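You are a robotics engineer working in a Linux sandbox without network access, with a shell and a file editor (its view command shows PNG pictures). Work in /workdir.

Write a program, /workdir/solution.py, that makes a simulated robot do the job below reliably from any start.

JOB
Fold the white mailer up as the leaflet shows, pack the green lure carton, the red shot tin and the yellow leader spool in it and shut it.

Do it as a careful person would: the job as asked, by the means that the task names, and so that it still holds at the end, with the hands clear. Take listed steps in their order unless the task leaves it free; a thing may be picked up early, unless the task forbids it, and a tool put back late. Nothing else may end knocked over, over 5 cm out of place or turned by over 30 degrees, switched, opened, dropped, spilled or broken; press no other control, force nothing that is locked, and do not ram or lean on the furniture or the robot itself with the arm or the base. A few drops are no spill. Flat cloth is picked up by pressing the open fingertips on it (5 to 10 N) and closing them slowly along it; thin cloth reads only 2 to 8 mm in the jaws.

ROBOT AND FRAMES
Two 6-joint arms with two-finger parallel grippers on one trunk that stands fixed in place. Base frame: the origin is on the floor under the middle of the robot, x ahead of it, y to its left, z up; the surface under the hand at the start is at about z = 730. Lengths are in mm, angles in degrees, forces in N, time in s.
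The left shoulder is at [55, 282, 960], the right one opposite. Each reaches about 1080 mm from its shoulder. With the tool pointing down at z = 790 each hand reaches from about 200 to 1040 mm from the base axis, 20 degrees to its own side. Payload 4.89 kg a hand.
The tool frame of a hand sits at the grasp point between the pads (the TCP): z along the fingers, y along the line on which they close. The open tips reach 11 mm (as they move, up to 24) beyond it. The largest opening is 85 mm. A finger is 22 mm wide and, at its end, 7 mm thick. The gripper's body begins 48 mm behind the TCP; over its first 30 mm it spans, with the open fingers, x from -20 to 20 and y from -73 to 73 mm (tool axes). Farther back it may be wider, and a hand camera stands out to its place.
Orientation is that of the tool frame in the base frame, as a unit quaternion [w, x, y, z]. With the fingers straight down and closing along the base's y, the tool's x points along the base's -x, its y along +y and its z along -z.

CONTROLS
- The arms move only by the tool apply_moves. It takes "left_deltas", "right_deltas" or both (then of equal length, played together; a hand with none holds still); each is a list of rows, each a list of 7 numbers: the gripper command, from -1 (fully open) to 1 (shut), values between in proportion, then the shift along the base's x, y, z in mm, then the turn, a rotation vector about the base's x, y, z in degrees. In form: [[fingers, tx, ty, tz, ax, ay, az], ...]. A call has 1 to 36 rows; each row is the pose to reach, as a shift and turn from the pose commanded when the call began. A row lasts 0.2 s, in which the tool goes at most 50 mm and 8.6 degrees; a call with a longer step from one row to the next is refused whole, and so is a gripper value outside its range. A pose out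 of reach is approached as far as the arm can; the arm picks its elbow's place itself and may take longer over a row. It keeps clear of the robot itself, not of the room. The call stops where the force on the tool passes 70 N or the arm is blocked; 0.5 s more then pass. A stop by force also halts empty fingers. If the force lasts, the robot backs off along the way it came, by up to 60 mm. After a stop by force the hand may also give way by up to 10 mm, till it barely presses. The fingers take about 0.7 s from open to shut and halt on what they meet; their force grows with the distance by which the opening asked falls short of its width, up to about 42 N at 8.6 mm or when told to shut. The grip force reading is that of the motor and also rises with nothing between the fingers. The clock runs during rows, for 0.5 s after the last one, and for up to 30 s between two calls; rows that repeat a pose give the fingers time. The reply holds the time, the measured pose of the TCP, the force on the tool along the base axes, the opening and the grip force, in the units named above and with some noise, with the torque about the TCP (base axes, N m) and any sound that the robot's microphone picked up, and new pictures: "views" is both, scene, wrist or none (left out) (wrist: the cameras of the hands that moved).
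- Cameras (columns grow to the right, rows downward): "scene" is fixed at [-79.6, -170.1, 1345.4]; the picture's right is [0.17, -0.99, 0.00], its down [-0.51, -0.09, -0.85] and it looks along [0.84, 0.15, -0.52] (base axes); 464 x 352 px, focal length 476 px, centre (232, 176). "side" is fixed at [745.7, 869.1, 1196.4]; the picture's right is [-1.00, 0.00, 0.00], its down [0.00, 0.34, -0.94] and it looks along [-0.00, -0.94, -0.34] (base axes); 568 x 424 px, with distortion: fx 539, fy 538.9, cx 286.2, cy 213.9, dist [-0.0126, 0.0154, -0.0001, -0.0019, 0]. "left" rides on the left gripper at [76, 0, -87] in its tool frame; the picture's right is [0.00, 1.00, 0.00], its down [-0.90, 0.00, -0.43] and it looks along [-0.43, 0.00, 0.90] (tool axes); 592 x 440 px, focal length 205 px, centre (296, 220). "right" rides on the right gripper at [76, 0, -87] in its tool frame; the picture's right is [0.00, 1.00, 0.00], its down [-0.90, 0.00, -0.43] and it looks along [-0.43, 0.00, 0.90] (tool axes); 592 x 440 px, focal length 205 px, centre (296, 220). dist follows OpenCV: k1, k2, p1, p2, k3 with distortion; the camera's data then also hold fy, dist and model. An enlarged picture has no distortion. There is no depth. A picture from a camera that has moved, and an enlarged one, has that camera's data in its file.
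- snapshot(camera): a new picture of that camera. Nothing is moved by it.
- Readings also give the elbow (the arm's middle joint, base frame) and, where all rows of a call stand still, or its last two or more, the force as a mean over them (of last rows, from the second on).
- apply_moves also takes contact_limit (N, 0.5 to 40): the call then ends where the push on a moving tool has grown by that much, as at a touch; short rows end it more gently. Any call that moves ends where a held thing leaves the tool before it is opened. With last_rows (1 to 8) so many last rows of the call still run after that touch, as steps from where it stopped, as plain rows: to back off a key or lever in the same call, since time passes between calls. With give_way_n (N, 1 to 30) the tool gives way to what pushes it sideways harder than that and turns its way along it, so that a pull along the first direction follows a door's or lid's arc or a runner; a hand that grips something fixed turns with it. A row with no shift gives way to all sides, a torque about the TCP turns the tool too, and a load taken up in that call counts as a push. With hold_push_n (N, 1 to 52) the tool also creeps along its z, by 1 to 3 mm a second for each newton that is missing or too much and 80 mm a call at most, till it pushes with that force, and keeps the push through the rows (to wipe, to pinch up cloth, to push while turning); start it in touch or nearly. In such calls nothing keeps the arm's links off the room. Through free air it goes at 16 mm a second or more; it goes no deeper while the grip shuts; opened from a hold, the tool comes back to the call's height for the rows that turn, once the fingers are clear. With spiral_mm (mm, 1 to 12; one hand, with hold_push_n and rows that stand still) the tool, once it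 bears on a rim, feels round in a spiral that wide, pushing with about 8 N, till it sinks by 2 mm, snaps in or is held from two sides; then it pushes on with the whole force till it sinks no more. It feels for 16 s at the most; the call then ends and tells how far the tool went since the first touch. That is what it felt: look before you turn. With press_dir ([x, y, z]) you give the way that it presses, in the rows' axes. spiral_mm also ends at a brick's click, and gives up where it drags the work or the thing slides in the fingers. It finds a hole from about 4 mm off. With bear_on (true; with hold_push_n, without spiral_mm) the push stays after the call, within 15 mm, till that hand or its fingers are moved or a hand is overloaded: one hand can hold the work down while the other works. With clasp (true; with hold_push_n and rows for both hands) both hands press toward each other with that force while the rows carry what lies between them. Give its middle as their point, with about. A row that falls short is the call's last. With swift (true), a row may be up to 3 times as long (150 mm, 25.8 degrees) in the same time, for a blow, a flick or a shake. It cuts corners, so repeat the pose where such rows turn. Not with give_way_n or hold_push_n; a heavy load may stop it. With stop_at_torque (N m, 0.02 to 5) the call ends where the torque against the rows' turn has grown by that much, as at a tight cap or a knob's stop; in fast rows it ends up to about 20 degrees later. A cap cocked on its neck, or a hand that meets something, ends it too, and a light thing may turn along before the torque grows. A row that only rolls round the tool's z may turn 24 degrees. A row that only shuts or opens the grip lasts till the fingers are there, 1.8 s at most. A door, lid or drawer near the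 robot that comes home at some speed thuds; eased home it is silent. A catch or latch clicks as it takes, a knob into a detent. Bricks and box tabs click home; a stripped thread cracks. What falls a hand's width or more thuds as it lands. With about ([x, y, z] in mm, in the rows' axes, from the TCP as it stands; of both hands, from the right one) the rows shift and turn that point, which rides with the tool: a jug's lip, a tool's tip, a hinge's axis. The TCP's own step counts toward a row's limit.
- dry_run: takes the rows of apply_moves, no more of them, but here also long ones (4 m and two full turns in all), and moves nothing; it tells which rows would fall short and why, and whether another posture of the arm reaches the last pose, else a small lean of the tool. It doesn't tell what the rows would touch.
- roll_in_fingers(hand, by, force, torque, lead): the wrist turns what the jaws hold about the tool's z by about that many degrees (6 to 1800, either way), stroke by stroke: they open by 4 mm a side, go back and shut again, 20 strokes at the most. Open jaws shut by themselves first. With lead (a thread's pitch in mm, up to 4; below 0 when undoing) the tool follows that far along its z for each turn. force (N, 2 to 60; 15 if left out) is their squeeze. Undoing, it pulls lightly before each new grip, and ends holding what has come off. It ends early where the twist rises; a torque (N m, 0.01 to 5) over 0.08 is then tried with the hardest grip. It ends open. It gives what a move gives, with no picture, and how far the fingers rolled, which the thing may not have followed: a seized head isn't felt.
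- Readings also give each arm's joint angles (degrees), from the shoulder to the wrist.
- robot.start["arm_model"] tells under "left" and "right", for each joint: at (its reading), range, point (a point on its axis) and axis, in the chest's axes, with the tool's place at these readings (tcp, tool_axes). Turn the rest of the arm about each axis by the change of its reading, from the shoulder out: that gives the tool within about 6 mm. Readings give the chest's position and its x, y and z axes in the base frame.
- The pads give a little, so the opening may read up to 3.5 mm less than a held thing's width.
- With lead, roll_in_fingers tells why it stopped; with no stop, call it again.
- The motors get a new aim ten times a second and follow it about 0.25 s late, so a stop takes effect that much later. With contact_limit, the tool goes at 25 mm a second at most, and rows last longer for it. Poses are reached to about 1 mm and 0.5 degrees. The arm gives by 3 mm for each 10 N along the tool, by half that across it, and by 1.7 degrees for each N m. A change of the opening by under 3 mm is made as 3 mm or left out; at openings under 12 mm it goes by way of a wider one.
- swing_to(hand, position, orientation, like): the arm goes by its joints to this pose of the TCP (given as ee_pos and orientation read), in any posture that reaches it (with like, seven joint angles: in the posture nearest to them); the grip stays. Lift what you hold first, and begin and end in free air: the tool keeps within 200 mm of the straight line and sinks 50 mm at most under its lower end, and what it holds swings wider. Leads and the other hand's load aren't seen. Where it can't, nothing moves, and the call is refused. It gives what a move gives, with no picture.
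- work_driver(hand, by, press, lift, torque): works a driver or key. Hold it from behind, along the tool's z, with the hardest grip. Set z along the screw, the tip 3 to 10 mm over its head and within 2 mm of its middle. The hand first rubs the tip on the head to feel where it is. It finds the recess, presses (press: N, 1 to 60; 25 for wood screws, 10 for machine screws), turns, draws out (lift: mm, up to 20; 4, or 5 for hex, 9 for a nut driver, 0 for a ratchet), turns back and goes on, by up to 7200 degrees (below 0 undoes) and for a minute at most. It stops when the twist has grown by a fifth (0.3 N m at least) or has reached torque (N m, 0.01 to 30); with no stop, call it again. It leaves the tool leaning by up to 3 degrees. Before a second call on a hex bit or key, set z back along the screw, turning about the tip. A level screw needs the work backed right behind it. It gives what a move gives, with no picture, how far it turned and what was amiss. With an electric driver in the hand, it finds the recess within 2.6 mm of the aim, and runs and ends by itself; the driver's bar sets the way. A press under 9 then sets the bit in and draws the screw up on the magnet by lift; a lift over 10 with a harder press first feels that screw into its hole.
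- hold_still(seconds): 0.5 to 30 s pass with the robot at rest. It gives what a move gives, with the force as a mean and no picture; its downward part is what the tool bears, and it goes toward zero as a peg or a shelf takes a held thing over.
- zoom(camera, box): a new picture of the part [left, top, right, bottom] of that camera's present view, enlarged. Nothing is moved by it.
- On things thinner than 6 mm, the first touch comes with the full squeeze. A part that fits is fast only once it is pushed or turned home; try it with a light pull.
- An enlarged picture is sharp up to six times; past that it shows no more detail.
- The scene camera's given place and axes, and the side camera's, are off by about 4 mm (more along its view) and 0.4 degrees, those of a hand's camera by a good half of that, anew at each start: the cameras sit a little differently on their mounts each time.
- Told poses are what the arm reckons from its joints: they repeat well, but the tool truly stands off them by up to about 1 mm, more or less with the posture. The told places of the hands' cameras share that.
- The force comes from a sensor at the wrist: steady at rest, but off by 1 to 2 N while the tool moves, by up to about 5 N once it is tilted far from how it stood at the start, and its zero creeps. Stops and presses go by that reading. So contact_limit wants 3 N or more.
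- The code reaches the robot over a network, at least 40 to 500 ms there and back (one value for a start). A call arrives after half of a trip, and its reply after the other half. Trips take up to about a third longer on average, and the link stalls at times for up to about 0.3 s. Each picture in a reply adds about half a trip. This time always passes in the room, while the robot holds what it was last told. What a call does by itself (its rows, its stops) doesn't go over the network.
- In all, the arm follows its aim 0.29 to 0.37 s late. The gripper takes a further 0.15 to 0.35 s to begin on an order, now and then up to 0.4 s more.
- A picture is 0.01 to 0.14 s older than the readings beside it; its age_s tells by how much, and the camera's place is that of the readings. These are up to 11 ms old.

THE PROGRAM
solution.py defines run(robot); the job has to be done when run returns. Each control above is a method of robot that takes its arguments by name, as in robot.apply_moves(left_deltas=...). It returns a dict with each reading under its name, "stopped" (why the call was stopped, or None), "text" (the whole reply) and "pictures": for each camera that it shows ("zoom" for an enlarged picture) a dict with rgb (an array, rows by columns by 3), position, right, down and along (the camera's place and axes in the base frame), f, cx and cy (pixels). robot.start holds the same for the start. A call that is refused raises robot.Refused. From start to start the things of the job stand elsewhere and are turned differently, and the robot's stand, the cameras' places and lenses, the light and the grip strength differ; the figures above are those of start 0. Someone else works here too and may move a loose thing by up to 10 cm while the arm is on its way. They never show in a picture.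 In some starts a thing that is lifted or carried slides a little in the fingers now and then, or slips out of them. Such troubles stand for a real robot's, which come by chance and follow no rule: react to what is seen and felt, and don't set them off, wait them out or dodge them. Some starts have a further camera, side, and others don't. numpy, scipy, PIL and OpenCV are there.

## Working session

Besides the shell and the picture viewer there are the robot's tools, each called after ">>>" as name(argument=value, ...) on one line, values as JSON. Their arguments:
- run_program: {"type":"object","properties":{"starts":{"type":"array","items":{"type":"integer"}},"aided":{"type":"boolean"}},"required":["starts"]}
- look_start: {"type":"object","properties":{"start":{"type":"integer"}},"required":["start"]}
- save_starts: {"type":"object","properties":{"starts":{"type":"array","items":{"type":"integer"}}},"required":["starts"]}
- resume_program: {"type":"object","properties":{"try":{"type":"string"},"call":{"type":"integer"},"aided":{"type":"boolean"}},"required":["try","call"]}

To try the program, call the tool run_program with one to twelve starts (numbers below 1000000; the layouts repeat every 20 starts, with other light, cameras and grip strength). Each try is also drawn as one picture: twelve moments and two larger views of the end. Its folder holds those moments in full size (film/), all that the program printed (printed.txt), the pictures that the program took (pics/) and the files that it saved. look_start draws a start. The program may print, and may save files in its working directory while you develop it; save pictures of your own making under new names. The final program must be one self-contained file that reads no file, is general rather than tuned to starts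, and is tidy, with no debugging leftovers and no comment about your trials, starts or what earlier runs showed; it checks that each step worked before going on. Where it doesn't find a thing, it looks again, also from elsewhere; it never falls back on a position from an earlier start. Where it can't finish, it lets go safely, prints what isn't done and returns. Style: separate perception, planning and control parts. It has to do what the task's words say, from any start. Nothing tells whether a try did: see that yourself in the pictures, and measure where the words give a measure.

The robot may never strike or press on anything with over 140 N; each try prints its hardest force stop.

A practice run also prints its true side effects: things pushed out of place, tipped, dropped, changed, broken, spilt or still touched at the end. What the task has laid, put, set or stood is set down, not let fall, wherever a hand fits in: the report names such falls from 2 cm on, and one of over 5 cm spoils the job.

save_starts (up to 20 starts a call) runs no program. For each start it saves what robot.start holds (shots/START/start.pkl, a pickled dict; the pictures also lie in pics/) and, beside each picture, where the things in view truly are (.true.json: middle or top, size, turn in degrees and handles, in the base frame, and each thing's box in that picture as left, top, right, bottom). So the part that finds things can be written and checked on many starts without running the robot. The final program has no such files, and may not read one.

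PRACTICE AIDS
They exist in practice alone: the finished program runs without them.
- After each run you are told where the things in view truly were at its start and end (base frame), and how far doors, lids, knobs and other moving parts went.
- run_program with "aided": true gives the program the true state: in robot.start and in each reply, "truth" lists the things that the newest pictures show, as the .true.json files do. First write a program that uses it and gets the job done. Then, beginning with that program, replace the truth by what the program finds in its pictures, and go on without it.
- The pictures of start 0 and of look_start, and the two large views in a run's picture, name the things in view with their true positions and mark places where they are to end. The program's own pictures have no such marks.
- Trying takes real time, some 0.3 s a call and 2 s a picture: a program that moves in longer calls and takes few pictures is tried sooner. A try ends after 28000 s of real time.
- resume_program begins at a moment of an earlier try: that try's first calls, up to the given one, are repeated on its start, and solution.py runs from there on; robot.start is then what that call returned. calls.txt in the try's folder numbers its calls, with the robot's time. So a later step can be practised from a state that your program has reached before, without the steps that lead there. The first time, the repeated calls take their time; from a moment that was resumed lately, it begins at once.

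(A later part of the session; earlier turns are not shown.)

```bash
cd /workdir; cat src/f_job.py
```

```text
# ======================================================================================================================
# Control: the job, step by step. Each step checks its result, and can be begun again if that is not right.
# ======================================================================================================================

def joined(*legs):
    return [way for leg in legs for way in leg]


def require(condition, trouble):
    if not condition:
        raise Failure(trouble)


class Job:
    def __init__(self, robot):
        self.arms, self.eyes, self.planner = Arms(robot), Eyes(), Planner(robot.start)
        self.first_views = [View(camera, picture) for camera, picture in robot.start['pictures'].items()]
        self.mailer = None
        self.grips = {}             # the poses in which hands hold the tray
        self.stand = None           # the frame in which the tray was left for packing
        self.stack = 2 * MID        # the height of what is packed
        self.tried = []             # the poses, in the base frame, in which the present item has been tried
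        self.taken_from = None      # while an item is held: the pose, in the base frame, in which it was grasped

    def steps(self):
        return [('finding the mailer', self.survey),
                ('raising the front wall', self.raise_front),
                ('creasing the back wall', self.swing_floor),
                ('raising the back wall', self.raise_back),
                ('folding the right ears', lambda: self.fold_ears(RIGHT)),
                ('locking the right wall', lambda: self.lock_side(RIGHT)),
                ('changing hands', self.change_hands),
                ('folding the left ears', lambda: self.fold_ears(LEFT)),
                ('locking the left wall', lambda: self.lock_side(LEFT)),
                ('setting the tray ready', self.set_ready),
                *((f'packing the {item.name}', lambda item=item: self.pack(item)) for item in ITEMS),
                ('folding the left wing', lambda: self.fold_wing(LEFT)),
                ('folding the right wing', lambda: self.fold_wing(RIGHT)),
                ('folding the tuck flap', self.fold_tuck),
                ('shutting the lid', self.shut_lid)]

    # ---- Moving, looking, holding

    def move(self, paths, step=40, **options):
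        frame = self.mailer.frame
        paths = {side: self.planner.unwound(side, self.aim(side), path, frame) for side, path in paths.items()}
        return self.arms.move(frame, paths, step, **options)

    def rest_at(self, poses):
        """Takes hands to poses in free air, or as near as they easily get, and lets them settle."""
        frame = self.mailer.frame
        goals = {side: self.planner.eased(side, way, frame) for side, way in poses.items()}
        self.move({side: self.route(side, self.aim(side), goal) + [goal] for side, goal in goals.items()}, 45)

    def route(self, side, *stops):
        return joined(*(self.planner.route(side, a, b, self.mailer.frame) for a, b in pairwise(stops)))

    def aim(self, side):
        return self.arms.aim(side, self.mailer.frame)

    def angle(self, crease):
        return self.mailer.angles.get(crease, 0)

    def inspect(self, *creases, trust=0):
        """Looks at the mailer, above all at the named creases. Gives how far it was from where it should be.

        Up to a distance of `trust` the old frame is kept, for views that tell the frame less well than the hands do.
        """
        old, views = self.mailer.frame, self.arms.look('left', 'right')
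        found = self.eyes.track(self.mailer, views, creases)
        require(trust or self.eyes.agreement(found, views) > 0.33, 'the mailer is not to be seen')
        self.mailer, distance = found, old.distance(found.frame)
        if distance < trust:
            self.mailer.frame = old
        return distance

    def overlook(self, *creases):
        """Inspects the mailer from above with the hands that are free, following it if it has been moved."""
        rise = 0
        for _ in range(4):
            self.rest_at({side: OVER[side].moved(0, 0, rise) for side in NAME if not self.arms.pinching(side)})
            try:
                if self.inspect(*creases) < 15:
                    return
            except Failure:
                rise += 45
        raise Failure('the mailer is not to be made out')

    def let_go(self, side):
        self.grips.pop(side, None)
        free = self.aim(side).opened(min(self.arms.width(side) + 22, 85))
        self.move({side: [free] * 3 + [free.drawn_back(65)]})

    def hold(self, side):
        """Makes sure that a hand holds the mailer: the left by the front wall, the right by the right wall."""
        if not self.arms.pinching(side):
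            self.overlook(*['front'] * (side == LEFT))
            self.move({side: front_grasp(self.angle('front')) if side == LEFT else side_grasp(RIGHT)})
            require(self.arms.pinching(side), 'the fingers did not catch the wall')
            self.mailer.angles['front'] = 90
        self.grips[side] = self.aim(side)

    def slide_for(self, side, paths, *states):
        """The hand that holds the mailer slides it to where the next paths have reach and room."""
        shift = self.planner.best_stand(self.mailer, {side: [self.aim(side)]}, paths, (self.mailer.angles, *states))
        if shift.any():
            frame = self.mailer.frame
            escort = [self.planner.eased(-side, way, frame) for way in slide(OVER[-side], *shift)]
            self.move({side: slide(self.aim(side), *shift), -side: escort})
            self.mailer.frame = frame.moved(*shift)
            require(self.arms.pinching(side), 'the mailer slipped from the fingers')
            self.inspect()

    def withdraw(self):
        """Puts down what is held, lets go and lifts the hands clear; the one that holds the mailer comes last."""
        frame = self.mailer.frame if self.mailer else Frame(0, 0, 0)
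        for side in NAME:
            self.arms.take_stock(side)
        if self.taken_from:
            held, back = self.aim(LEFT), self.taken_from.out_of_base(frame)
            with suppress(Failure):
                high = self.route(LEFT, held, held.at_height(CARRY_HIGH), back.at_height(CARRY_HIGH))
                self.carry(high + [back.moved(0, 0, 9)], 25)
        if self.taken_from:
            self.set_down()
        for side in sorted(NAME, key=lambda side: side in self.grips):
            grip, width = self.grips.pop(side, None), self.arms.width(side)
            if grip and self.arms.pinching(side):
                self.move({side: [grip] * 2}, 15)
            free = self.arms.aim(side, frame).opened(min(width + 22, 85) if width > 1.2 else 0)
            clear = free.drawn_back(45)
            high = clear.moved(0, 0, np.clip(200 - clear.tip[2], 0, 120))
            self.arms.move(frame, {side: [free] * 3 + [clear, self.planner.eased(side, high, frame)]}, 20)
            self.arms.take_stock(side)

    # ---- The flat blank

    def spot_blank(self, views):
        """Updates the flat blank's frame from the views. Gives how far it was from the old one, inf if it is unseen."""
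        old, close = self.mailer, [view for view in views if view.camera in NAME.values()]
        found = old and self.eyes.fit(old, close, reaches=(10, 5, 2.5))
        if not found or self.eyes.agreement(found, close) < 0.75:
            found = self.eyes.fit(Mailer(self.eyes.find_blank(views)), close, reaches=(14, 8, 4, 2.5))
        if self.eyes.agreement(found, close) < 0.55:
            return np.inf
        self.mailer = found
        return old.frame.distance(found.frame) if old else 0

    def survey(self):
        """Finds the blank, looks at it from two sides to learn the cameras' mounts, and maps the table."""
        self.mailer = None
        self.spot_blank(self.first_views)
        for x, z in ((450, 330), (620, 380)):
            if self.mailer is None:
                self.arms.move(Frame(0, 0, 0), {side: [at(x, -170 * side, z, LEFTWARD, width=85)] * 2 for side in NAME})
                self.spot_blank(self.arms.look('left', 'right', 'scene'))
        for _ in range(4 if self.mailer else 0):
            views, shifts = [], []
            for poses in SURVEY:
                self.rest_at(poses)
                views += self.arms.look('left', 'right')
                shifts.append(self.spot_blank(views[-2:]))
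            if shifts[0] < np.inf and shifts[1] < 12:
                self.mailer = self.eyes.fit(self.mailer, views, calibrate=True)
                views += [view for view in self.first_views if view.camera != 'side']
                self.planner.table = Table(self.eyes, views, self.mailer.frame)
                return self.note_items(views)
        raise Failure('the blank is not to be seen')

    def note_items(self, views):
        found = {item: self.eyes.find_item(item, views, self.planner.table) for item in ITEMS}
        self.planner.items |= {item: frame for item, frame in found.items() if frame}

    def pin_blank(self):
        """Presses the blank's floor to the table where the left hand can work on it, and measures it there."""
        lift = front_lift()
        paths = {LEFT: joined(*lift, [floor_swing(FRONT_GRIP, 98, 12)]), RIGHT: [PRESS_FLOOR, PRESS_BACK]}
        for _ in range(6):
            self.rest_at({LEFT: lift[0][0], RIGHT: PRESS_FLOOR.moved(0, 0, 80)})
            if self.spot_blank(self.arms.look('left', 'right')) > 15:
                self.rest_at(SURVEY[0])
                self.spot_blank(self.arms.look('left', 'right', 'scene'))
                continue
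            if self.planner.cost([self.mailer.frame], paths, [{}])[0] > 45:
                shift = self.planner.best_stand(self.mailer, {RIGHT: [DRAG]}, paths, [{}], may_turn=False)
                if np.linalg.norm(shift) > 12:
                    self.drag_blank(*shift[:2])
                    continue
            self.move({RIGHT: [PRESS_FLOOR]}, 30)
            self.arms.press(RIGHT, 27)
            if self.spot_blank(self.arms.look('left')) < 15:
                return
            self.arms.lift_off(RIGHT, self.mailer.frame)
        raise Failure('the blank could not be pinned down')

    def drag_blank(self, dx, dy):
        self.rest_at({LEFT: OVER[LEFT].moved(-60, -40, 0), RIGHT: DRAG.moved(0, 0, 70)})
        self.move({RIGHT: [DRAG]}, 30)
        self.arms.press(RIGHT, 12)
        self.move({RIGHT: [self.aim(RIGHT).moved(dx, dy, 0)]}, 10, hold_push_n=12, press_dir=[0, 0, -1])
        self.arms.take_stock(RIGHT)
        self.arms.lift_off(RIGHT, self.mailer.frame)
        self.mailer.frame = self.mailer.frame.moved(dx, dy)

    # ---- Front and back wall

    def raise_front(self):
        if 'front' in self.mailer.angles:
            self.overlook('front')
            if self.angle('front') > 28:
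                return self.hold(LEFT)
        self.pin_blank()
        self.mailer.angles['front'] = 0
        for leg, step in zip(front_lift(), (30, 4, 12, 16)):
            self.move({LEFT: leg}, step)
        self.arms.lift_off(RIGHT, self.mailer.frame)
        require(self.arms.pinching(LEFT), 'the fingers did not catch the front wall')
        self.mailer.angles['front'] = 90

    def swing_floor(self):
        """With the back wall pressed to the table, the floor is swung up, so that the back wall keeps a set."""
        self.hold(LEFT)
        if self.angle('back') > 20:
            return

        def swing(lean, *angles):
            return [floor_swing(grip, angle, lean) for angle in angles]

        frame, grip = self.mailer.frame, self.aim(LEFT)
        lean = min((-10, -4, 2, 8, 14, 20),
                   key=lambda lean: 0.1 * lean + self.planner.hand_cost(LEFT, swing(lean, 30, 60, 98), frame.to_base))
        self.move({RIGHT: [PRESS_BACK.moved(0, 0, 20), PRESS_BACK]}, 30)
        self.arms.press(RIGHT, 30)
        self.move({LEFT: swing(lean, *np.linspace(0, 98, 11)[1:], *[98] * 6, 85, 72, 58, 45)}, 30)
        self.arms.lift_off(RIGHT, frame)
        self.move({RIGHT: [at(185, 110, 90, RIGHTWARD, 10), at(195, 100, 190, RIGHTWARD)]}, 45)
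        self.move({LEFT: swing(lean, 34, 22, 11, 0)}, 25)
        self.mailer.angles['back'] = 39
        self.overlook('back')
        require(self.angle('back') > 20, 'the back wall took no set')

    def raise_back(self):
        """The back wall is folded far over, while the left hand's knuckle bends the lid backward, out of the way."""
        self.hold(LEFT)
        raised = {'back': 86, 'lid': -37, part('back ear', LEFT): -35, part('back ear', RIGHT): -35}
        approach, lift, over, release = back_fold(self.angle('back'))
        if self.angle('lid') < -10:
            approach, lift = release[:1:-1], []
        grip = self.aim(LEFT)
        self.slide_for(LEFT, {LEFT: [leaned(grip, 25), grip], RIGHT: joined(approach, lift, over, release)}, raised)
        grip = self.aim(LEFT)
        self.move({LEFT: [leaned(grip, 25)], RIGHT: approach}, 45)
        self.move({RIGHT: lift + over[:1]}, 22)
        self.move({RIGHT: over[1:]}, 15)
        self.move({LEFT: [leaned(grip, -3)] * 4}, turn=5)
        self.deepen_back_fold()
        self.move({LEFT: [leaned(grip, -3)] * 4 + [grip]}, turn=5)
        self.move({RIGHT: release}, 30)
        self.mailer.angles |= raised
        self.overlook('back', 'lid')
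        require(self.angle('back') > 79, 'the back wall does not stay upright')

    def deepen_back_fold(self):
        """Pushes on until the fingertips, which give way to the crease, have truly gone far enough round."""
        asked = BACK_OVERFOLD
        for _ in range(6):
            _, y, z = self.arms.measured(RIGHT).out_of_base(self.mailer.frame).tip
            missing = 157 - np.degrees(np.arctan2(z - MID, y - HY))
            if missing < 1 or np.linalg.norm(self.arms.force(RIGHT)) > 50:
                return
            asked += min(missing + 1, 5)
            self.move({RIGHT: [on_back(56, asked, 4, 34)] * 4})

    # ---- Ears and side walls

    def fold_ears(self, side):
        self.hold(-side)
        legs = side_raise(side, self.aim(-side))
        working = joined(back_ear(side), front_ear(side), *(leg[0] for leg in legs), *side_roll(side, 80))
        self.slide_for(-side, {side: working, -side: joined(*(leg[1] for leg in legs))})
        self.move({side: back_ear(side)[:4]})
        self.move({side: back_ear(side)[4:] + front_ear(side)}, 23)
        ears = {part('back ear', side): 92, part('front ear', side): 90}
        self.mailer.angles |= ears
        self.inspect(*ears)
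        require(min(map(self.angle, ears)) > 80, 'an ear does not stay folded')

    def lock_side(self, side):
        self.hold(-side)
        for (working, holding), step in zip(side_raise(side, self.aim(-side)), (40, 16, 17)):
            self.move({side: working, -side: holding}, step)
        self.arms.heard = ''
        for leg in (*side_roll(side, self.aim(side).tip[2]), side_seat(side, 29)):
            self.move({side: leg}, 12)
        for offset in (0, 2, -2):
            if self.arms.heard.count('click') < 2:
                seat = [way.moved(offset, 0, 0) for way in side_seat(side, 40)]
                self.move({side: [holding_side(side).moved(0, 0, -8).opened(15)] * 4 + [seat[0].opened(15)] + seat}, 12)
        self.move({side: side_top(side)}, 25)
        self.arms.press(side, 29)
        self.arms.lift_off(side, self.mailer.frame)
        require('click' in self.arms.heard, 'the tabs did not click home')
        self.mailer.angles |= {part(kind, side): 90 for kind in ('outer', 'top', 'inner')} | {'back': 88}

    def change_hands(self):
        self.hold(RIGHT)
        if self.arms.pinching(LEFT):
            self.let_go(LEFT)
        self.overlook()
        self.note_items(self.arms.look('left'))

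    # ---- Packing

    def set_ready(self):
        """Slides the tray to where the lid can be worked on, and lets go of it."""
        self.hold(RIGHT)
        self.overlook()
        self.note_items(self.arms.look('left'))
        self.slide_for(RIGHT, {
            RIGHT: joined(tuck_grasp(RIGHT, 128, 60), [holding_tuck(RIGHT, 78)], *wing_fold(RIGHT, 78), BACKSTOP),
            LEFT: joined(*wing_fold(LEFT, 85), tuck_grasp(LEFT, 78, 40), *tuck_fold(), *lid_shut(80, 56))})
        self.let_go(RIGHT)
        self.overlook()
        self.stand = self.mailer.frame

    def keep_ready(self, *creases):
        """Inspects the loose tray, and sets it ready again if it has been moved."""
        self.overlook(*creases)
        if self.stand.distance(self.mailer.frame) > 25:
            self.set_ready()

    def look_for(self, item):
        """Looks at an item from close above, and for it from elsewhere if it is not there. Gives its frame."""
        table = self.planner.table
        spots = [self.planner.items.get(item)] + [table.frame.moved(x, table.low[1] + 130) for x in (-300, -480, -120)]
        for spot in filter(None, spots):
            for _ in range(3):
                inward = max(75 - table.from_neighbours(spot.origin)[1], 0) * table.frame.axes[:, 0]
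                x, y, _ = self.mailer.frame.from_base(spot.origin + inward)
                self.rest_at({LEFT: at(x, y + 10, 110, FORWARD, 0, -12, 85)})
                found = self.eyes.find_item(item, self.arms.look('left'), table)
                if found and found.gap(spot) < 45:
                    return found
                spot = found or self.eyes.find_item(item, self.arms.look('right', 'scene'), table)
                if not spot:
                    break
        raise Failure('it is not to be seen')

    def take(self, item):
        """Takes an item off the table. Gives the pose in which it is to be let go."""
        planned = None
        for _ in range(4):
            planned, before = self.look_for(item), planned
            self.planner.items.pop(item, None)
            grasp, turn = self.planner.best_grasp(item, planned, self.mailer, self.stack, self.tried)
            self.planner.items[item] = planned
            self.tried.append(grasp.way.in_base(planned))
            grip = self.tried[-1].out_of_base(self.mailer.frame)
            self.move({LEFT: self.route(LEFT, self.aim(LEFT), grip.moved(0, 0, 70)) + [grip.moved(0, 0, 35)] * 2}, 45)
            place = self.eyes.find_item(item, self.arms.look('left'), self.planner.table)
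            if not place and before and before.gap(planned) < 5:
                place = planned
            if place and place.gap(planned) < 15:
                turned = 0 if item.is_round else wrap(place.yaw - planned.yaw, 180)
                grip = grasp.way.in_base(Frame(place.x, place.y, planned.yaw + turned)).out_of_base(self.mailer.frame)
                if not self.move({LEFT: [grip.moved(0, 0, 22), grip]}, 5, contact_limit=6):
                    self.move({LEFT: [grip.opened(grasp.span - 9)] * 4})
                    if abs(self.arms.width(LEFT) - grasp.span + 1.5) < 4.5:
                        self.taken_from = self.arms.aims[LEFT]
                        return in_mailer(grasp, turn, self.stack)
                    self.move({LEFT: [grip] * 3})
            self.move({LEFT: [grip.moved(0, 0, 90)]})
        raise Failure('it could not be grasped')

    def carry(self, path, step):
        """Moves with the item that is held, and makes sure that it still is."""
        width = self.arms.width(LEFT)
        if self.move({LEFT: path}, step, carrying=True) or self.arms.width(LEFT) < width - 5:
            self.taken_from = None
            raise Failure('it slipped from the fingers')

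    def set_down(self):
        """Lowers the held item until it touches, and opens the jaws."""
        held, self.taken_from = self.aim(LEFT), None
        self.move({LEFT: [held.at_height(-4)]}, 3, carrying=True, contact_limit=6)
        self.move({LEFT: [self.aim(LEFT).opened(held.width + 15)] * 3})

    def is_packed(self, item):
        return self.eyes.in_tray(item, self.arms.look('left', 'right'), self.mailer.frame)

    def pack(self, item):
        """Lays an item on top of those that are packed, carrying it low for as long as it can be."""
        self.keep_ready()
        if not self.is_packed(item):
            put = self.take(item)
            over = put.moved(0, 0, CARRY_HIGH - self.stack)
            self.carry(self.planner.carry_route(self.aim(LEFT), over, self.mailer.frame), 35)
            for _ in range(3):
                self.carry(self.route(LEFT, self.aim(LEFT), over) + [over], 35)
                if self.inspect() < 8:
                    break
            self.carry([over, put.moved(0, 0, 9)], 20)
            self.set_down()
            self.move({LEFT: [self.aim(LEFT).moved(0, 0, 105 - self.stack)] * 2}, 25)
            require(self.is_packed(item), 'it is not in the tray')
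        self.stack += item.height
        self.planner.items.pop(item, None)
        self.tried = []

    # ---- The lid

    def hold_lid(self, side, lid):
        """Makes sure that this hand, and not the other, holds the lid at an angle, by the tuck flap."""
        if self.arms.pinching(-side) and not self.arms.pinching(side):
            grasp = tuck_grasp(side, lid, 40)
            self.move({-side: [holding_tuck(-side, lid, 0, 3)], side: [TOWARD_TUCK.on(side), grasp[0]]})
            self.move({side: grasp})
        elif not self.arms.pinching(side):
            self.keep_ready('lid', part('wing', LEFT), part('wing', RIGHT))
            self.move({side: [TOWARD_LID.on(side)] + tuck_grasp(side, 90 - self.angle('lid'), 60)[:2]})
            require(self.inspect() < 15, 'the mailer has been moved')
            now = 90 - self.angle('lid')
            self.move({side: tuck_grasp(side, now, 60)})
            require(self.arms.pinching(side), 'the fingers did not catch the tuck flap')
            self.move({side: [holding_tuck(side, angle, 0, 3) for angle in np.linspace(now, lid, 6)[1:]]}, 25)
        require(self.arms.pinching(side), 'the fingers did not catch the tuck flap')
        self.mailer.angles |= {'back': 91, 'lid': 88 - lid}
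        if self.arms.pinching(-side):
            free = self.aim(-side).opened(40)
            self.move({side: [holding_tuck(side, lid, 0, 3)], -side: [free] * 3 + tuck_grasp(-side, lid, 40)[:1]})

    def fold_wing(self, side):
        lid, wing = 85 if side == LEFT else 78, part('wing', side)
        self.hold_lid(-side, lid)
        for leg, step in zip(wing_fold(side, lid, self.angle(wing)), (40, 25, 30)):
            self.move({side: leg}, step)
        self.mailer.angles[wing] = 94
        self.rest_at({side: BESIDE_LID.on(side)})
        self.inspect(wing, trust=12)
        require(self.angle(wing) > 82, 'the wing does not stay folded')

    def fold_tuck(self):
        """The right hand stands behind the mailer as a backstop, while the left twists the tuck flap in."""
        self.hold_lid(LEFT, 78)
        self.move({RIGHT: BACKSTOP})
        for leg, step in zip(tuck_fold(), (20, 25)):
            self.move({LEFT: leg}, step)
        self.mailer.frame = self.mailer.frame.moved(0, BACKSTOP_PLAY)
        self.mailer.angles |= {'back': 90, 'lid': 6, 'tuck': 56}
        self.inspect_lid()
        require(self.angle('tuck') > 35, 'the tuck flap does not stay folded')

    def inspect_lid(self):
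        self.rest_at({LEFT: BEFORE_LID})
        require(self.inspect('lid', 'tuck', trust=12) < 12, 'the mailer has been moved')

    def shut_lid(self):
        if self.aim(RIGHT).tip[2] > 80:
            self.overlook('lid')
            if self.angle('lid') > 85:
                return
            self.move({RIGHT: BACKSTOP[:-1] + [BACKSTOP[-1].moved(0, -BACKSTOP_PLAY, 0)]})
            self.inspect_lid()
        approach, steer, press = lid_shut(min(90 - self.angle('lid'), 80), self.angle('tuck'))
        self.move({LEFT: approach})
        self.move({LEFT: steer}, 12)
        self.move({LEFT: press}, 10)
        self.move({LEFT: [press[-1].moved(0, 0, 60)], RIGHT: BACKSTOP[-2:-1]})
        self.move({RIGHT: [BACKSTOP[1].moved(30, 0, 40)]})
        self.mailer.angles |= {'back': 91, 'lid': 91, 'tuck': 90}
        self.overlook('lid')
        if self.angle('lid') < 85:
            self.mailer.angles['tuck'] = 48
            raise Failure('the lid does not stay shut')


def run(robot):
    job = Job(robot)
    steps, troubles = job.steps(), (Failure, robot.Refused)
    for index, (name, step) in enumerate(steps):
        for _ in range(4):
            try:
                step()
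                break
            except troubles as trouble:
                print(f'Trouble while {name}: {trouble}.')
            with suppress(*troubles):
                job.withdraw()
        else:
            print(f'Not done: {", ".join(name for name, _ in steps[index:])}.')
            return
    print('The mailer is folded, packed and shut.')
```

```bash
cd /workdir; cat src/a_base.py src/e_arms.py
```

```text
"""Fold the white mailer, pack the carton, the tin and the spool in it, and shut it.

Parts: geometry and the model of the mailer, perception, planning, control.

Lengths are in mm and angles in degrees. The mailer's own frame has its origin on the table under the middle of the
mailer's floor, x toward its right wall, y toward its lid and z up. A hand's pose is the place of its shut fingertips
and the matrix of its tool axes.
"""
import re
from collections import namedtuple
from contextlib import suppress
from itertools import pairwise, product

import cv2
import numpy as np
from scipy.spatial.transform import Rotation

# ======================================================================================================================
# Geometry and the model of the mailer
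# ======================================================================================================================

X, Y, Z = np.eye(3)
TABLE = 730.0
LEFT, RIGHT = -1, 1
NAME = {LEFT: 'left', RIGHT: 'right'}


def vec(*values):
    return np.array(values, float)


def unit(v):
    return v / np.linalg.norm(v, axis=-1, keepdims=True)


def cos_sin(angle):
    return np.cos(np.radians(angle)), np.sin(np.radians(angle))


def heading(angle):
    return vec(*cos_sin(angle), 0)


def bearing(v):
    return np.degrees(np.arctan2(v[..., 1], v[..., 0]))


def wrap(angle, period=360):
    return (angle + period / 2) % period - period / 2


def rot(axis, angle):
    x, y, z = unit(np.asarray(axis, float))
    cross = np.array([[0, -z, y], [z, 0, -x], [-y, x, 0]])
    c, s = cos_sin(angle)
    return np.eye(3) + s * cross + (1 - c) * cross @ cross


def box_distance(*gaps):
    """Distance from a box, negative inside it, from the gaps to its faces along each axis."""
    gaps = np.array(np.broadcast_arrays(*gaps))
    return np.linalg.norm(np.maximum(gaps, 0), axis=0) + np.minimum(gaps.max(0), 0)


class Frame:
    """A place on the table and a turn about the vertical, in the base frame."""

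    def __init__(self, x, y, yaw):
        self.x, self.y, self.yaw = x, y, yaw
        self.origin, self.axes = vec(x, y, TABLE), rot(Z, yaw)

    def to_base(self, points):
        return points @ self.axes.T + self.origin

    def from_base(self, points):
        return (points - self.origin) @ self.axes

    def moved(self, dx, dy, turn=0.0):
        return Frame(*self.to_base(vec(dx, dy, 0))[:2], self.yaw + turn)

    def offset(self, other):
        """Shift and turn that lead from this frame to the other."""
        return vec(*self.from_base(other.origin)[:2], wrap(other.yaw - self.yaw))

    def gap(self, other):
        return np.linalg.norm(self.origin - other.origin)

    def distance(self, other):
        """How far apart two frames of the mailer are, counting a turn by the way its edges go."""
        return np.linalg.norm(self.offset(other) * (1, 1, 2.5))


MID = 1.5                       # half the card's thickness: the creases turn about its middle
HX, HY = 93.2, 56.4             # the creases round the floor
WALL, STRIP = 63.0, 6.7         # height of the walls, width of a side wall's top
LID, TUCK = 109.6, 56.5         # lengths of the lid and of its tuck flap
LID_X, EAR_X = 82.0, 90.0       # the creases of the lid's wings and of the ears
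RIM = MID + WALL

Panel = namedtuple('Panel', 'parent hinge outward outline')


def part(kind, side):
    return f'{NAME[side]} {kind}'


def make_panels():
    """The panels of the flat blank: what each hangs on, a point on its crease, its way out, its outline."""
    def arc(x, y, radius, start, end):
        return [(x + radius * c, y + radius * s) for c, s in zip(*cos_sin(np.linspace(start, end, 6)))]

    def both(half):
        return half + [(-x, y) for x, y in half[::-1]]

    wall, lid = HY + WALL, HY + WALL + LID
    top, inner = HX + WALL, HX + WALL + STRIP
    ear = [(EAR_X, 58.9), (141, 58.9), (141, 102.4), (117, 115.4), (EAR_X, 116.9)]
    wing = [(LID_X, 122), (103, 128.3), (121, 144), (135, 168), (135, 204), (LID_X, 221.6)]
    tab = [(inner, 53.5), (223.5, 50.5), (223.5, 40), (226.5, 39), (226.5, 20), (223.5, 19)]
    panels = {
        'floor': Panel(None, None, None, both([(HX, -HY), (HX, HY)])),
        'front': Panel('floor', -HY * Y, -Y, both([(EAR_X, -HY), (EAR_X, -wall)] + arc(0, -wall, 10.5, 0, 80))),
        'back': Panel('floor', HY * Y, Y, both([(EAR_X, HY), (EAR_X, wall)])),
        'lid': Panel('back', wall * Y, Y, both([(LID_X, wall), (LID_X, lid)])),
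        'tuck': Panel('lid', lid * Y, Y, both([(77, lid)] + arc(55, lid + TUCK - 22, 22, 0, 90)))}
    for side in (LEFT, RIGHT):
        for kind, parent, crease, outline in (
                ('front ear', 'front', EAR_X, [(x, -y) for x, y in ear]),
                ('back ear', 'back', EAR_X, ear),
                ('wing', 'lid', LID_X, wing),
                ('outer', 'floor', HX, [(HX, -57.5), (top, -57.5), (top, 57.5), (HX, 57.5)]),
                ('top', part('outer', side), top, [(top, -55), (inner, -55), (inner, 55), (top, 55)]),
                ('inner', part('top', side), inner, tab + [(x, -y) for x, y in tab[::-1]])):
            panels[part(kind, side)] = Panel(parent, side * crease * X, side * X, [(side * x, y) for x, y in outline])
    return panels


PANELS = make_panels()


def carried_by(name):
    """A panel and all that hang on it."""
    return [name] + [n for child, panel in PANELS.items() if panel.parent == name for n in carried_by(child)]


def fold_panels(angles):
    """Rotations and shifts that take each panel from the flat blank to its place at these crease angles."""
    placed = {}
    for name, panel in PANELS.items():
        if panel.parent is None:
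            placed[name] = np.eye(3), np.zeros(3)
            continue
        turn, hinge = rot(np.cross(panel.outward, Z), angles.get(name, 0)), panel.hinge + MID * Z
        base_turn, base_shift = placed[panel.parent]
        placed[name] = base_turn @ turn, base_turn @ (hinge - turn @ hinge) + base_shift
    return np.array([p[0] for p in placed.values()]), np.array([p[1] for p in placed.values()])


class Mailer:
    """What is believed of the mailer: its frame and the angles of its creases (0 is flat)."""

    def __init__(self, frame, angles=()):
        self.frame, self.angles = frame, dict(angles)

    def loose(self):
        """The creases that have been bent and are free to spring."""
        locked = part('outer', RIGHT) in self.angles
        return [name for name in ('back', 'lid', 'tuck') if name in self.angles and not (locked and name == 'back')]


def card_points(angles):
    """Points round and on all panels at these crease angles, in the mailer's frame."""
    points = []
    for panel, turn, shift in zip(PANELS.values(), *fold_panels(angles)):
        rim = np.insert(panel.outline, 2, MID, 1)
        for corners in (rim, rim.mean(0) + 0.4 * (rim - rim.mean(0))):
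            for a, b in zip(corners, np.roll(corners, -1, 0)):
                points += list(np.linspace(a, b, int(np.linalg.norm(b - a) / 30) + 1, endpoint=False) @ turn.T + shift)
    return np.array(points)


Item = namedtuple('Item', 'name colour patch length width height is_round')     # patch: least area of its colour
ITEMS = (Item('green lure carton', 'green', 250, 105, 36, 17, False),
         Item('red shot tin', 'red', 700, 64, 44, 16, False),
         Item('yellow leader spool', 'yellow', 1000, 52, 52, 16, True))


def item_outline(item):
    """Points round an item's foot, in its own frame."""
    if item.is_round:
        return np.array([heading(a) * item.width / 2 for a in range(0, 360, 15)])
    return np.array([(x * item.length / 2, y * item.width / 2, 0) for x, y in ((1, 1), (-1, 1), (-1, -1), (1, -1))])


# ======================================================================================================================
# Control: the arms
# ======================================================================================================================

class Failure(Exception):
    """A step that could not be done."""


class Arms:
    """Plays paths on the robot and reads its senses. `aims` holds the commanded poses, in the base frame."""

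    def __init__(self, robot):
        self.robot, self.reply, self.heard = robot, robot.start, ''
        self.aims = {side: self.measured(side) for side in NAME}

    def width(self, side):
        return self.reply[f'{NAME[side]}_grip_width']

    def pinching(self, side):
        """Whether the jaws are shut on one to three layers of card."""
        return 1.2 < self.width(side) < 13.5

    def force(self, side):
        return np.array(self.reply[f'{NAME[side]}_wrist_force'])

    def measured(self, side):
        axes = Rotation.from_quat(np.roll(self.reply[f'{NAME[side]}_orientation'], -1)).as_matrix()
        return Way(self.reply[f'{NAME[side]}_ee_pos'] + TIP * axes[:, 2], axes, min(self.width(side), 85))

    def aim(self, side, frame):
        return self.aims[side].out_of_base(frame)

    def take_stock(self, side):
        """Takes the measured pose as the commanded one, as the robot does after a stop."""
        self.aims[side] = self.measured(side).opened(self.aims[side].width)

    def rows(self, paths, step, turn):
        """Splits paths of the base frame into rows that the hands play together."""
        rows, last = {side: [] for side in paths}, dict(self.aims)
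        for index in range(max(map(len, paths.values()), default=0)):
            goals = {side: path[min(index, len(path) - 1)] for side, path in paths.items()}
            needed = [np.linalg.norm(change) for side, goal in goals.items()
                      for change in ((goal.tip - last[side].tip) / step, last[side].turn_to(goal) / turn)]
            count = int(np.ceil(max(*needed, 0.5) - 1e-6))
            for side, goal in goals.items():
                rows[side] += [last[side].toward(goal, (k + 1) / count) for k in range(count)]
            last |= goals
        return rows

    def send(self, rows, **options):
        for side, ways in rows.items():
            aim = self.aims[side]
            options[f'{NAME[side]}_deltas'] = [
                vec(np.clip(1 - 2 * way.width / 85, -1, 1), *(way.tcp() - aim.tcp()), *aim.turn_to(way)).tolist()
                for way in ways]
        self.reply = self.robot.apply_moves(**options)
        self.heard += self.reply.get('heard') or ''
        self.aims |= {side: ways[-1] for side, ways in rows.items()}

    def move(self, frame, paths, step=40, turn=8, carrying=False, **options):
        """Plays paths given in a frame, `step` mm a row at most. Tells whether a touch or a lost load ended them."""
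        rows = self.rows({side: [way.in_base(frame) for way in path] for side, path in paths.items()}, step, turn)
        while rows and all(rows.values()):
            self.send({side: ways[:36] for side, ways in rows.items()}, **options)
            text = self.reply['text']
            if not self.reply['stopped'] and 'out of reach' not in text:
                rows = {side: ways[36:] for side, ways in rows.items()}
                continue
            row = re.search(r'(?:stopped in|arm can:) row (\d+)', text)
            played = int(row.group(1)) if row else 1
            for side, ways in rows.items():
                self.aims[side] = self.measured(side).opened(ways[played - 1].width)
            if 'as much as was asked' in text or (carrying and 'left the tool' in text):
                return True
            if 'left the tool' not in text:
                raise Failure('an arm could not follow its path')
            rows = self.rows({side: ways[played - 1:] for side, ways in rows.items()}, 45, 8.5)
        return False

    def press(self, side, force):
        """Presses straight down and keeps pressing while the other hand works."""
        self.send({side: [self.aims[side]] * 5}, hold_push_n=force, bear_on=True, press_dir=[0, 0, -1])
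        self.take_stock(side)

    def lift_off(self, side, frame):
        """Ends a press."""
        self.move(frame, {side: [self.aim(side, frame).moved(0, 0, rise) for rise in (25, 30, 30)]}, 45)
        self.take_stock(side)

    def look(self, *cameras):
        return [View(camera, self.robot.snapshot(camera=camera)['pictures'][camera]) for camera in cameras]
```

```bash
cd /workdir; cat src/c_plan.py
```

```text
# ======================================================================================================================
# Planning: the hands' paths, in the mailer's frame. Paths for a side are laid out on the right and mirrored.
# ======================================================================================================================

TIP, WRIST = 24.0, 266.0        # from the shut fingertips back to the TCP and to the wrist
RIGHTWARD, BACKWARD, LEFTWARD, FORWARD = 0, 90, 180, -90
LID_HINGE = vec(0, 58.6, RIM)
SET_ROWS = 11                   # rows for which a crease is held over-folded


class Way(namedtuple('Way', 'tip axes width', defaults=(0,))):
    """A pose of a hand and the opening of its jaws."""

    def moved(self, *offset):
        return self._replace(tip=self.tip + vec(*offset))

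    def at_height(self, height):
        return self._replace(tip=vec(*self.tip[:2], height))

    def drawn_back(self, distance):
        return self.moved(*(-distance * self.axes[:, 2]))

    def opened(self, width):
        return self._replace(width=width)

    def turned(self, turn, about):
        return Way(about + turn @ (self.tip - about), turn @ self.axes, self.width)

    def turn_to(self, goal):
        """The rotation vector that leads to the goal's axes."""
        return Rotation.from_matrix(goal.axes @ self.axes.T).as_rotvec(degrees=True)

    def toward(self, goal, share):
        turn = Rotation.from_rotvec(share * self.turn_to(goal), degrees=True).as_matrix()
        return Way(self.tip + share * (goal.tip - self.tip), turn @ self.axes, goal.width)

    def tcp(self):
        return self.tip - TIP * self.axes[:, 2]

    def in_base(self, frame):
        return Way(frame.to_base(self.tip), frame.axes @ self.axes, self.width)

    def out_of_base(self, frame):
        return Way(frame.from_base(self.tip), frame.axes.T @ self.axes, self.width)

    def on(self, side):
        flip = vec(side, 1, 1)
        return Way(self.tip * flip, flip[:, None] * self.axes * vec(1, side, 1), self.width)


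def on(side, path):
    return [way.on(side) for way in path]


def over_and_back(fold, back_to):
    """A fold, held while the crease takes its set, and the same way back as far as one of its poses."""
    return fold + fold[-1:] * SET_ROWS + fold[back_to:-1][::-1]


def upright(camera, lean_x=0, lean_y=0):
    """Tool axes with the fingers down and the camera toward a heading, then the body leaning toward +x and +y."""
    axes = np.column_stack([heading(camera), np.cross(-Z, heading(camera)), -Z])
    lean = np.hypot(lean_x, lean_y)
    return rot(vec(-lean_y, lean_x, 0), lean) @ axes if lean else axes


def at(x, y, z, camera, lean_x=0, lean_y=0, width=0):
    return Way(vec(x, y, z), upright(camera, lean_x, lean_y), width)


def shortfall(width):
    """How far the fingertips stay behind the shut ones at this opening."""
    return 56.75 - np.sqrt(57.15 ** 2 - (width / 2 - 5.6) ** 2)


def pad_at(point, axes, width, toward):
    """The pose that puts the inner edge of the open fingertip that lies toward a direction on a point."""
    across = axes[:, 1] * np.sign(axes[:, 1] @ toward)
    return Way(point + axes[:, 2] * shortfall(width) - across * width / 2, axes, width)


def along_panel(outward, angle, up=Z):
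    """For a panel folded by an angle: the way out from its crease, and the normal of its outer face."""
    c, s = cos_sin(angle)
    return c * outward + s * up, s * outward - c * up


def on_face(hinge, outward, radius, angle, off=MID):
    out, normal = along_panel(outward, angle)
    return hinge + radius * out + off * normal


def finger_corners(back):
    """Corners of the shut gripper's cross-section at a distance behind the fingertips, in tool axes."""
    x, y = 11 if back <= 40 else 19.5, np.interp(back, (7, 7.01, 40, 48, 80), (6.5, 13, 13, 30, 60))
    return list(product((-x, x), (-y, y), [-back]))


FINGERS = np.vstack([finger_corners(back) for back in (*range(101), 7.01)])


def touching(hinge, out, normal, radius, axes, length, depth=100, gap=MID):
    """The pose in which the first `depth` mm of the shut fingers touch a panel, their tips `radius` from its crease."""
    points = FINGERS[-FINGERS[:, 2] <= depth] @ axes.T
    points = points[radius + points @ out <= length]
    return Way(hinge + radius * out + normal * (gap + np.max(-points @ normal)), axes)


SURVEY = ({LEFT: at(-150, -10, 180, LEFTWARD, width=85), RIGHT: at(110, 50, 170, RIGHTWARD, width=85)},
          {LEFT: at(-130, -20, 150, FORWARD, width=85), RIGHT: at(110, 30, 150, FORWARD, width=85)})
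OVER = {LEFT: at(-150, -50, 170, -135, width=85), RIGHT: at(180, 40, 170, RIGHTWARD, width=85)}


# ---- Front and back wall ---------------------------------------------------------------------------------------------

FRONT_GRIP = at(-30, -HY, 30, LEFTWARD, -15)
DRAG = at(0, 45, 9, RIGHTWARD)
PRESS_FLOOR = at(-8, 40, 9, RIGHTWARD, 26, 24)
PRESS_BACK = at(60, 106, 10, RIGHTWARD, 28, 22)
BACK_OVERFOLD = 164


def leaned(grip, angle):
    """The hand that pinches the front wall, with the wall leaning outward by an angle."""
    return grip.turned(rot(X, angle), vec(0, -HY, MID))


def front_grasp(angle):
    """The left hand takes the front wall that stands at an angle, and sets it upright."""
    grip = leaned(FRONT_GRIP, 90 - angle)
    upward = [leaned(FRONT_GRIP, lean) for lean in np.linspace(90 - angle, 0, 6)]
    return [grip.drawn_back(60).opened(36)] * 2 + [grip.opened(36)] + [grip] * 4 + upward


def front_lift():
    """A pad drags the front wall's edge up by friction; the jaws then straddle the wall. Gives the four legs."""
    hinge, axes = vec(*FRONT_GRIP.tip[:2], MID), upright(LEFTWARD, 0, -5)
    edge = hinge - vec(0, WALL, MID)

    def pad(point, axes=axes):
        return pad_at(point, axes, 60, -Y)

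    def peel(angle):
        preload = np.interp(angle, (20, 90), (12, 7.5))
        return pad(on_face(hinge, -Y, WALL - preload, angle, 0) - Z * (MID + 2.5) * cos_sin(angle)[0])

    approach = [pad(edge + vec(0, -6, 90)), pad(edge + vec(0, -6, 6))]
    catch = [pad(edge + vec(0, y, -2.5)) for y in (-5, -2)] + [peel(a) for a in (0, 0, 0, 3, 6, 10, 15, 22)]
    swing = [peel(a) for a in (32, 45, 58, 70, 80, 90)]
    straddle = [pad(on_face(hinge, -Y, r, a) - drop * Z) for r, a, drop in
                ((63, 70, 0), (68, 50, 0), (76, 36, 0), (76, 22, 0), (63, 42, 12))]
    straddle += [pad(on_face(hinge, -Y, WALL, 62) - 20 * Z, FRONT_GRIP.axes), FRONT_GRIP.opened(60)]
    return approach, catch, swing, straddle + [FRONT_GRIP] * 4


def floor_swing(grip, angle, lean):
    """The left hand with the floor swung up about the back crease; at the top the hand leans forward by `lean`."""
    c, s = cos_sin(angle)
    return leaned(grip, lean * angle / 98).moved(0, 2 * HY * (1 - c), 2 * HY * s)


def on_back(radius, angle, off, lean):
    """The right hand's fingertips on the back wall's outer face."""
    return Way(on_face(vec(25, HY, MID), Y, radius, angle, off), upright(RIGHTWARD, 0, lean))


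def back_fold(start):
    """The right hand lifts the lid from `start` degrees and over-folds the back wall. Gives the four legs."""
    hinge, length = vec(35, HY, MID), WALL + LID + TUCK

    def under_edge(angle, lean, beyond=0):
        axes = upright(RIGHTWARD, 0, lean)
        finger = 26 * axes[:, 2] + 11 * np.sign(axes[1, 1]) * axes[:, 1]
        return Way(on_face(hinge, Y, length - 3 + beyond, angle, 0) + finger, axes)

    first = under_edge(start - 8, 0, 14)
    approach = [first.moved(100, 0, 50), first.moved(60, 0, 0), first]
    lift = [under_edge(a, lean) for a, lean in ((start - 4, 0), (46, 0), (56, 8), (66, 18)) if a >= start - 4]
    lift += [touching(hinge, *along_panel(Y, a), r, upright(RIGHTWARD, 0, lean), length) for r, a, lean in
             ((203, 74, 27), (202, 82, 35), (198, 88, 42), (150, 90, 42), (100, 92, 42), (52, 94, 42))]
    over = [on_back(*k) for k in ((55, 115, 6, 42), (56, 130, 5, 40), (56, 142, 4, 36), (56, 152, 4, 34),
                                  (56, BACK_OVERFOLD, 4, 34))]
    release = [on_back(*k) for k in ((56, 140, 4, 38), (55, 120, 6, 44), (52, 100, 8, 50), (46, 80, 14, 58))]
    return approach, lift, over, release + [at(110, 110, 30, RIGHTWARD, 20, 54), at(165, 110, 35, -15, 26, 30)]


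# ---- Ears and side walls ---------------------------------------------------------------------------------------------

def ear_way(end, angle, radius, height, camera, lean_x, lean_y, gap=MID):
    """Shut fingers on the back (end 1) or front (end -1) ear, folded by an angle."""
    hinge, axes = vec(EAR_X, end * HY + 0.1 * height * (end > 0), height), upright(camera, lean_x, lean_y)
    return touching(hinge, *along_panel(X, angle, -end * Y), radius, axes, 51, 54 - height, gap).at_height(height)


def back_ear(side):
    fold = [ear_way(1, *k) for k in (
        (-44, 46, 32, -30, 32, -16, 6), (-20, 46, 30, -30, 30, -18), (0, 46, 26, -30, 30, -18),
        (30, 44, 20, -40, 26, -16), (60, 42, 16, -55, 20, -14),
        (90, 40, 12, -70, 12, -12), (120, 38, 10, -85, 6, -12), (145, 38, 10, -90, 4, -12), (172, 38, 10, -90, 4, -12))]
    leave = [at(112, 12, 14, FORWARD, 8, -5), at(122, 0, 75, FORWARD, 5)]
    approach = [fold[0].moved(60, -15, 55)] * 3 + [fold[0].moved(50, 4, 14), fold[0].moved(25, 4, 6)]
    return on(side, approach + over_and_back(fold, 5) + leave)


def front_ear(side):
    fold = [ear_way(-1, *k) for k in (
        (-12, 40, 28, -90, 5, 0, 6), (0, 40, 26, -90, 5, 0), (30, 40, 22, -90, 5, 0), (60, 40, 20, -90, 5, 0),
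        (90, 38, 18, -90, 5, 0), (120, 36, 16, -90, 5, 4), (145, 36, 16, -90, 5, 10), (168, 36, 16, -90, 5, 12))]
    leave = [at(115, -20, 22, FORWARD, 5)] + [at(150, -30, 110, FORWARD, 5, -5)] * 2
    return on(side, [fold[0].moved(0, 0, 47)] + over_and_back(fold, 4) + leave)


def holding_side(side):
    return at(EAR_X, 0, 30, FORWARD).on(side)


def side_raise(side, grip):
    """The other hand tips the mailer so that the fingers get under the flat side flap, which they raise and bend over.

    Gives the legs as pairs of paths, for the working and the holding hand.
    """
    if side == RIGHT:
        pivot, axis, tip = vec(0, HY, MID), -X, 33

        def holder(share):
            front = vec(0, -HY, MID)
            return grip.moved(*(pivot + rot(axis, tip * share) @ (front - pivot) - front))
    else:
        pivot, axis, tip = vec(-HX, 0, 0), -Y, 10

        def holder(share):
            return grip.on(LEFT).turned(rot(axis, tip * share), pivot).on(LEFT)

    hinge = vec(HX, 0, MID)

    def under_edge(share, angle, radius=103):
        axes = upright(FORWARD, 0, -38)
        edge = pivot + rot(axis, tip * share) @ (on_face(hinge - 52 * Y, X, radius, angle) - pivot)
        return Way(edge + 22 * axes[:, 2] + 11 * axes[:, 0] + 10 * X, axes)

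    def on_flap(angle, lean, y, radius=108):
        return touching(hinge + y * Y, *along_panel(X, angle), radius, upright(FORWARD, 0, -lean), 130, 30)

    def bend(angle, lean, y, radius=42):
        c, s = cos_sin(angle / 2)
        crease = vec(HX - STRIP * s, y, RIM + STRIP * c)
        return touching(crease, *along_panel(X, 90 + angle), radius, upright(FORWARD, 0, -lean), 61, 30)

    start = under_edge(1, 0)
    enter = [Way(vec(190, -70, 130), start.axes)] + [start.moved(0, y, z) for y, z in ((-35, 10), (-35, -9), (0, -9))]
    stages = ((0.94, 3), (0.76, 12), (0.52, 24), (0.24, 37), (0, 50))
    over = [under_edge(0, 64, 112), on_flap(78, 36, -38, 102), on_flap(92, 30, -30),
            bend(25, 24, -22), bend(45, 16, -14), bend(62, 8, -6), bend(78, 0, 0, 40)]
    return ((on(side, enter), [holder(0), holder(1)]),
            (on(side, [under_edge(*k) for k in stages]), [holder(share) for share, _ in stages]),
            (on(side, over), [holder(0)]))


def side_roll(side, height):
    """The jaws open over the bent flap, roll it in, and squeeze it against the ears. Gives the two legs."""
    def jaws(x, z, lean=0, width=None, squeeze=0):
        c, s = cos_sin(lean)
        width = width or (95 - x + min(37, 66 - z) * s) / c
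        return pad_at(vec(x, 0, z), upright(FORWARD, -lean), width, -X).opened(width - squeeze)

    roll = [jaws(49, height, 0, width) for width in (8, 16, 24, 32, 40, 48, 56, 62, 66, 66)]
    roll += [jaws(*k) for k in ((50, 56, 0, 66), (50, 55, 0, 60), (50, 54, 0, 53), (50, 52), (51, 45, 3), (52, 38, 6),
                                (56, 32, 10), *[(61, 27, 10)] * 3, (67, 25, 10), *[(72, 25, 10)] * 3)]
    squeeze = [jaws(77, 26, 9, squeeze=3)] * 4 + [jaws(81, 27, 5, squeeze=6)] * 4
    return on(side, roll), on(side, squeeze)


def side_seat(side, height):
    """The jaws close lightly on the rolled wall and slide down it, which drags its tabs into their slots."""
    grip = holding_side(side).moved(0, 0, height - 30).opened(7.5)
    return [grip] * 4 + [grip.moved(0, 0, -depth) for depth in (4, 8, 12, 15, 18, 20, 20, 20)]


def side_top(side):
    """The jaws let go of the side wall, shut, and come down on its top."""
    grip, top = holding_side(side), at(88, 0, 67, FORWARD).on(side)
    return [grip.at_height(22).opened(20)] * 3 + [grip.at_height(80).opened(20)] + [top.at_height(80)] * 2 + [top]


def side_grasp(side):
    grip = holding_side(side)
    return [grip.moved(0, 0, 55).opened(30)] * 3 + [grip.opened(30)] + [grip] * 4


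def slide(way, dx, dy, turn):
    """A hand goes along as the mailer is slid over the table, lifted just enough to run freely."""
    shares = np.linspace(0, 1, int(max(np.hypot(dx, dy) / 25, abs(turn) / 6)) + 2)
    path = [way.turned(rot(Z, turn * share), 0 * Z).moved(dx * share, dy * share, 4) for share in shares]
    return path + [path[-1].moved(0, 0, -4)] * 2


# ---- Items -----------------------------------------------------------------------------------------------------------

Grasp = namedtuple('Grasp', 'way span effort')
CARRY_LOW, CARRY_HIGH = 32, 104
LOAD = 60                       # a ball of this radius round the fingertips takes in any item that is held
GATES = ((-176, -10), (-170, -70), (-150, -125), (-80, -138))      # where a carried item may rise to pass the walls


def item_grasps(item):
    """Ways to take an item, in its own frame: the pose with the jaws open, the width they meet, how awkward it is."""
    grasps = []
    for camera in range(0, 360, 20 if item.is_round else 90):
        span = item.length if camera % 180 else item.width
        if span > 70:
            continue
        tilts = [(0, -8, 14), (0, 8, 14)] if span < 50 else []
        for lean, tilt, play in [*product(range(-36, 37, 6), [0], (26, 14)), *tilts]:
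            axes = rot(Z, camera) @ upright(RIGHTWARD, lean, tilt)
            height = 3.5 + 11 * cos_sin(abs(lean))[1] + (span + play) / 2 * cos_sin(abs(tilt))[1]
            way = Way(height * Z + axes[:, 2] * shortfall(span), axes, min(span + play, 85))
            effort = 0.3 * abs(lean) + 4 * abs(tilt) + 0.4 * (26 - play) + 0.2 * (span - item.width)
            grasps.append(Grasp(way, span, effort))
    return grasps


def in_mailer(grasp, turn, height):
    """The pose that holds the item in the mailer's middle, its foot at a height."""
    return grasp.way.turned(rot(Z, turn), 0 * Z).moved(0, 0, height).opened(grasp.span - 9)


# ---- Lid: here its angle is taken from the shut lid, and the tuck flap's from the lid's plane ------------------------

TOWARD_LID = at(160, 60, 260, RIGHTWARD, 12, 15, 60)
TOWARD_TUCK = at(150, -30, 230, RIGHTWARD, 20, -12, 40)
BESIDE_LID = at(165, -10, 190, -45, width=85)
BEFORE_LID = at(-40, -70, 250, LEFTWARD, width=85)


def lid_turn(lid):
    return rot(X, 90 - lid)


def on_lid(lid, x, inward, radius):
    return LID_HINGE + lid_turn(lid) @ vec(x, -inward, radius)


def holding_tuck(side, lid, tuck=0, press=0):
    """A hand pinching the tuck flap from beyond its edge, pressing the lid toward its hinge by `press` mm."""
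    turn = lid_turn(lid - tuck)
    return Way(on_lid(lid, 45, 0, LID - press) + turn @ (36 * Z), turn @ upright(RIGHTWARD, 20)).on(side)


def tuck_grasp(side, lid, width, tuck=0):
    grip = holding_tuck(side, lid, tuck)
    return [grip.moved(*(lid_turn(lid - tuck) @ (47 * Z))).opened(width)] * 2 + [grip.opened(width)] + [grip] * 4


def wing_fold(side, lid, start=0):
    """Gives the legs toward a wing that stands at `start` degrees, through its over-fold and away."""
    turn = lid_turn(lid)

    def push(angle, radius, lean_x, lean_y, gap=MID):
        out, normal = along_panel(turn @ X, angle, turn @ -Y)
        axes = turn @ upright(FORWARD, lean_x, -lean_y)
        return touching(on_lid(lid, LID_X, 0, 62), out, normal, radius, axes, 53, 28, gap)

    fold = [push(*k) for k in ((min(start - 12, -24), 42, 20, 0, 5), (0, 42, 20, 0), (30, 42, 20, 5), (60, 42, 20, 12),
                               (90, 40, 18, 20), (120, 40, 15, 28), (150, 40, 12, 34), (176, 40, 12, 36))]
    approach = [at(160, 20, 230, FORWARD, 8), fold[0].moved(*(turn @ vec(40, 0, 60)))]
    leave = [push(65, 50, 20, 12, 6), Way(on_lid(lid, 150, 50, 130), fold[3].axes)]
    return on(side, approach), on(side, over_and_back(fold, 4)), on(side, leave)


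BACKSTOP = [at(185, 40, 190, RIGHTWARD, 0, 0, 70), at(150, 130, 80, BACKWARD, 0, 42, 70),
            at(0, 110, 60, BACKWARD, 0, 42, 70), at(0, 64, 36, BACKWARD, 0, 42, 70)]
BACKSTOP_PLAY = 3               # how far the mailer slides before its back wall bears on the backstop


def tuck_fold():
    """The left hand twists the tuck flap in, brings the lid forward and lets go. Gives the two legs."""
    twist = [holding_tuck(LEFT, lid, tuck, 2) for lid, tuck in ((80, 12), (84, 30), (90, 48), (97, 66), (104, 84))]
    twist += [holding_tuck(LEFT, 110, 103, 2)] * 6
    back = [holding_tuck(LEFT, *k) for k in ((100, 92), (85, 76), (70, 62), (58, 52), (58, 52), (70, 56), (80, 56))]
    free = back[-1].opened(30)
    return twist, back + [free] * 3 + [free.moved(*(lid_turn(80 - 56) @ (44 * Z)))]


def astride(lid, tuck):
    """Open jaws astride the tuck's crease, one fingertip on the lid and one on the tuck flap."""
    on_top, on_tuck = on_lid(lid, 0, -MID, LID - 26), on_lid(lid, 0, 0, LID) + lid_turn(lid - tuck) @ vec(0, MID, 32)
    width, across = np.linalg.norm(on_top - on_tuck), unit(on_top - on_tuck)
    if across[2] < 0:
        return pad_at(on_tuck, upright(LEFTWARD), min(width, 38), -Y)
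    return pad_at(on_tuck, np.column_stack([-X, across, np.cross(-X, across)]), width, -Y)


def lid_shut(lid, tuck):
    """The left hand steers the tuck flap in behind the front wall and presses the lid down. Gives the three legs."""
    first = astride(lid, tuck)
    steer = [astride(*k) for k in ((74, 75), (65, 92), (55, 108), *[(45, 118)] * 4, (35, 120), *[(24, 116)] * 3)
             if k[0] < lid]
    press = [pad_at(on_lid(angle, 0, -MID, LID - 26), upright(LEFTWARD, 0, -lean), width, Y) for angle, lean, width in
             ((22, 20, 48), (16, 10, 54), (8, 5, 54), (0, 0, 54), *[(-2, 0, 54)] * 4)]
    return [first._replace(tip=BEFORE_LID.tip), first.moved(0, 0, 30), first], steer, press
```

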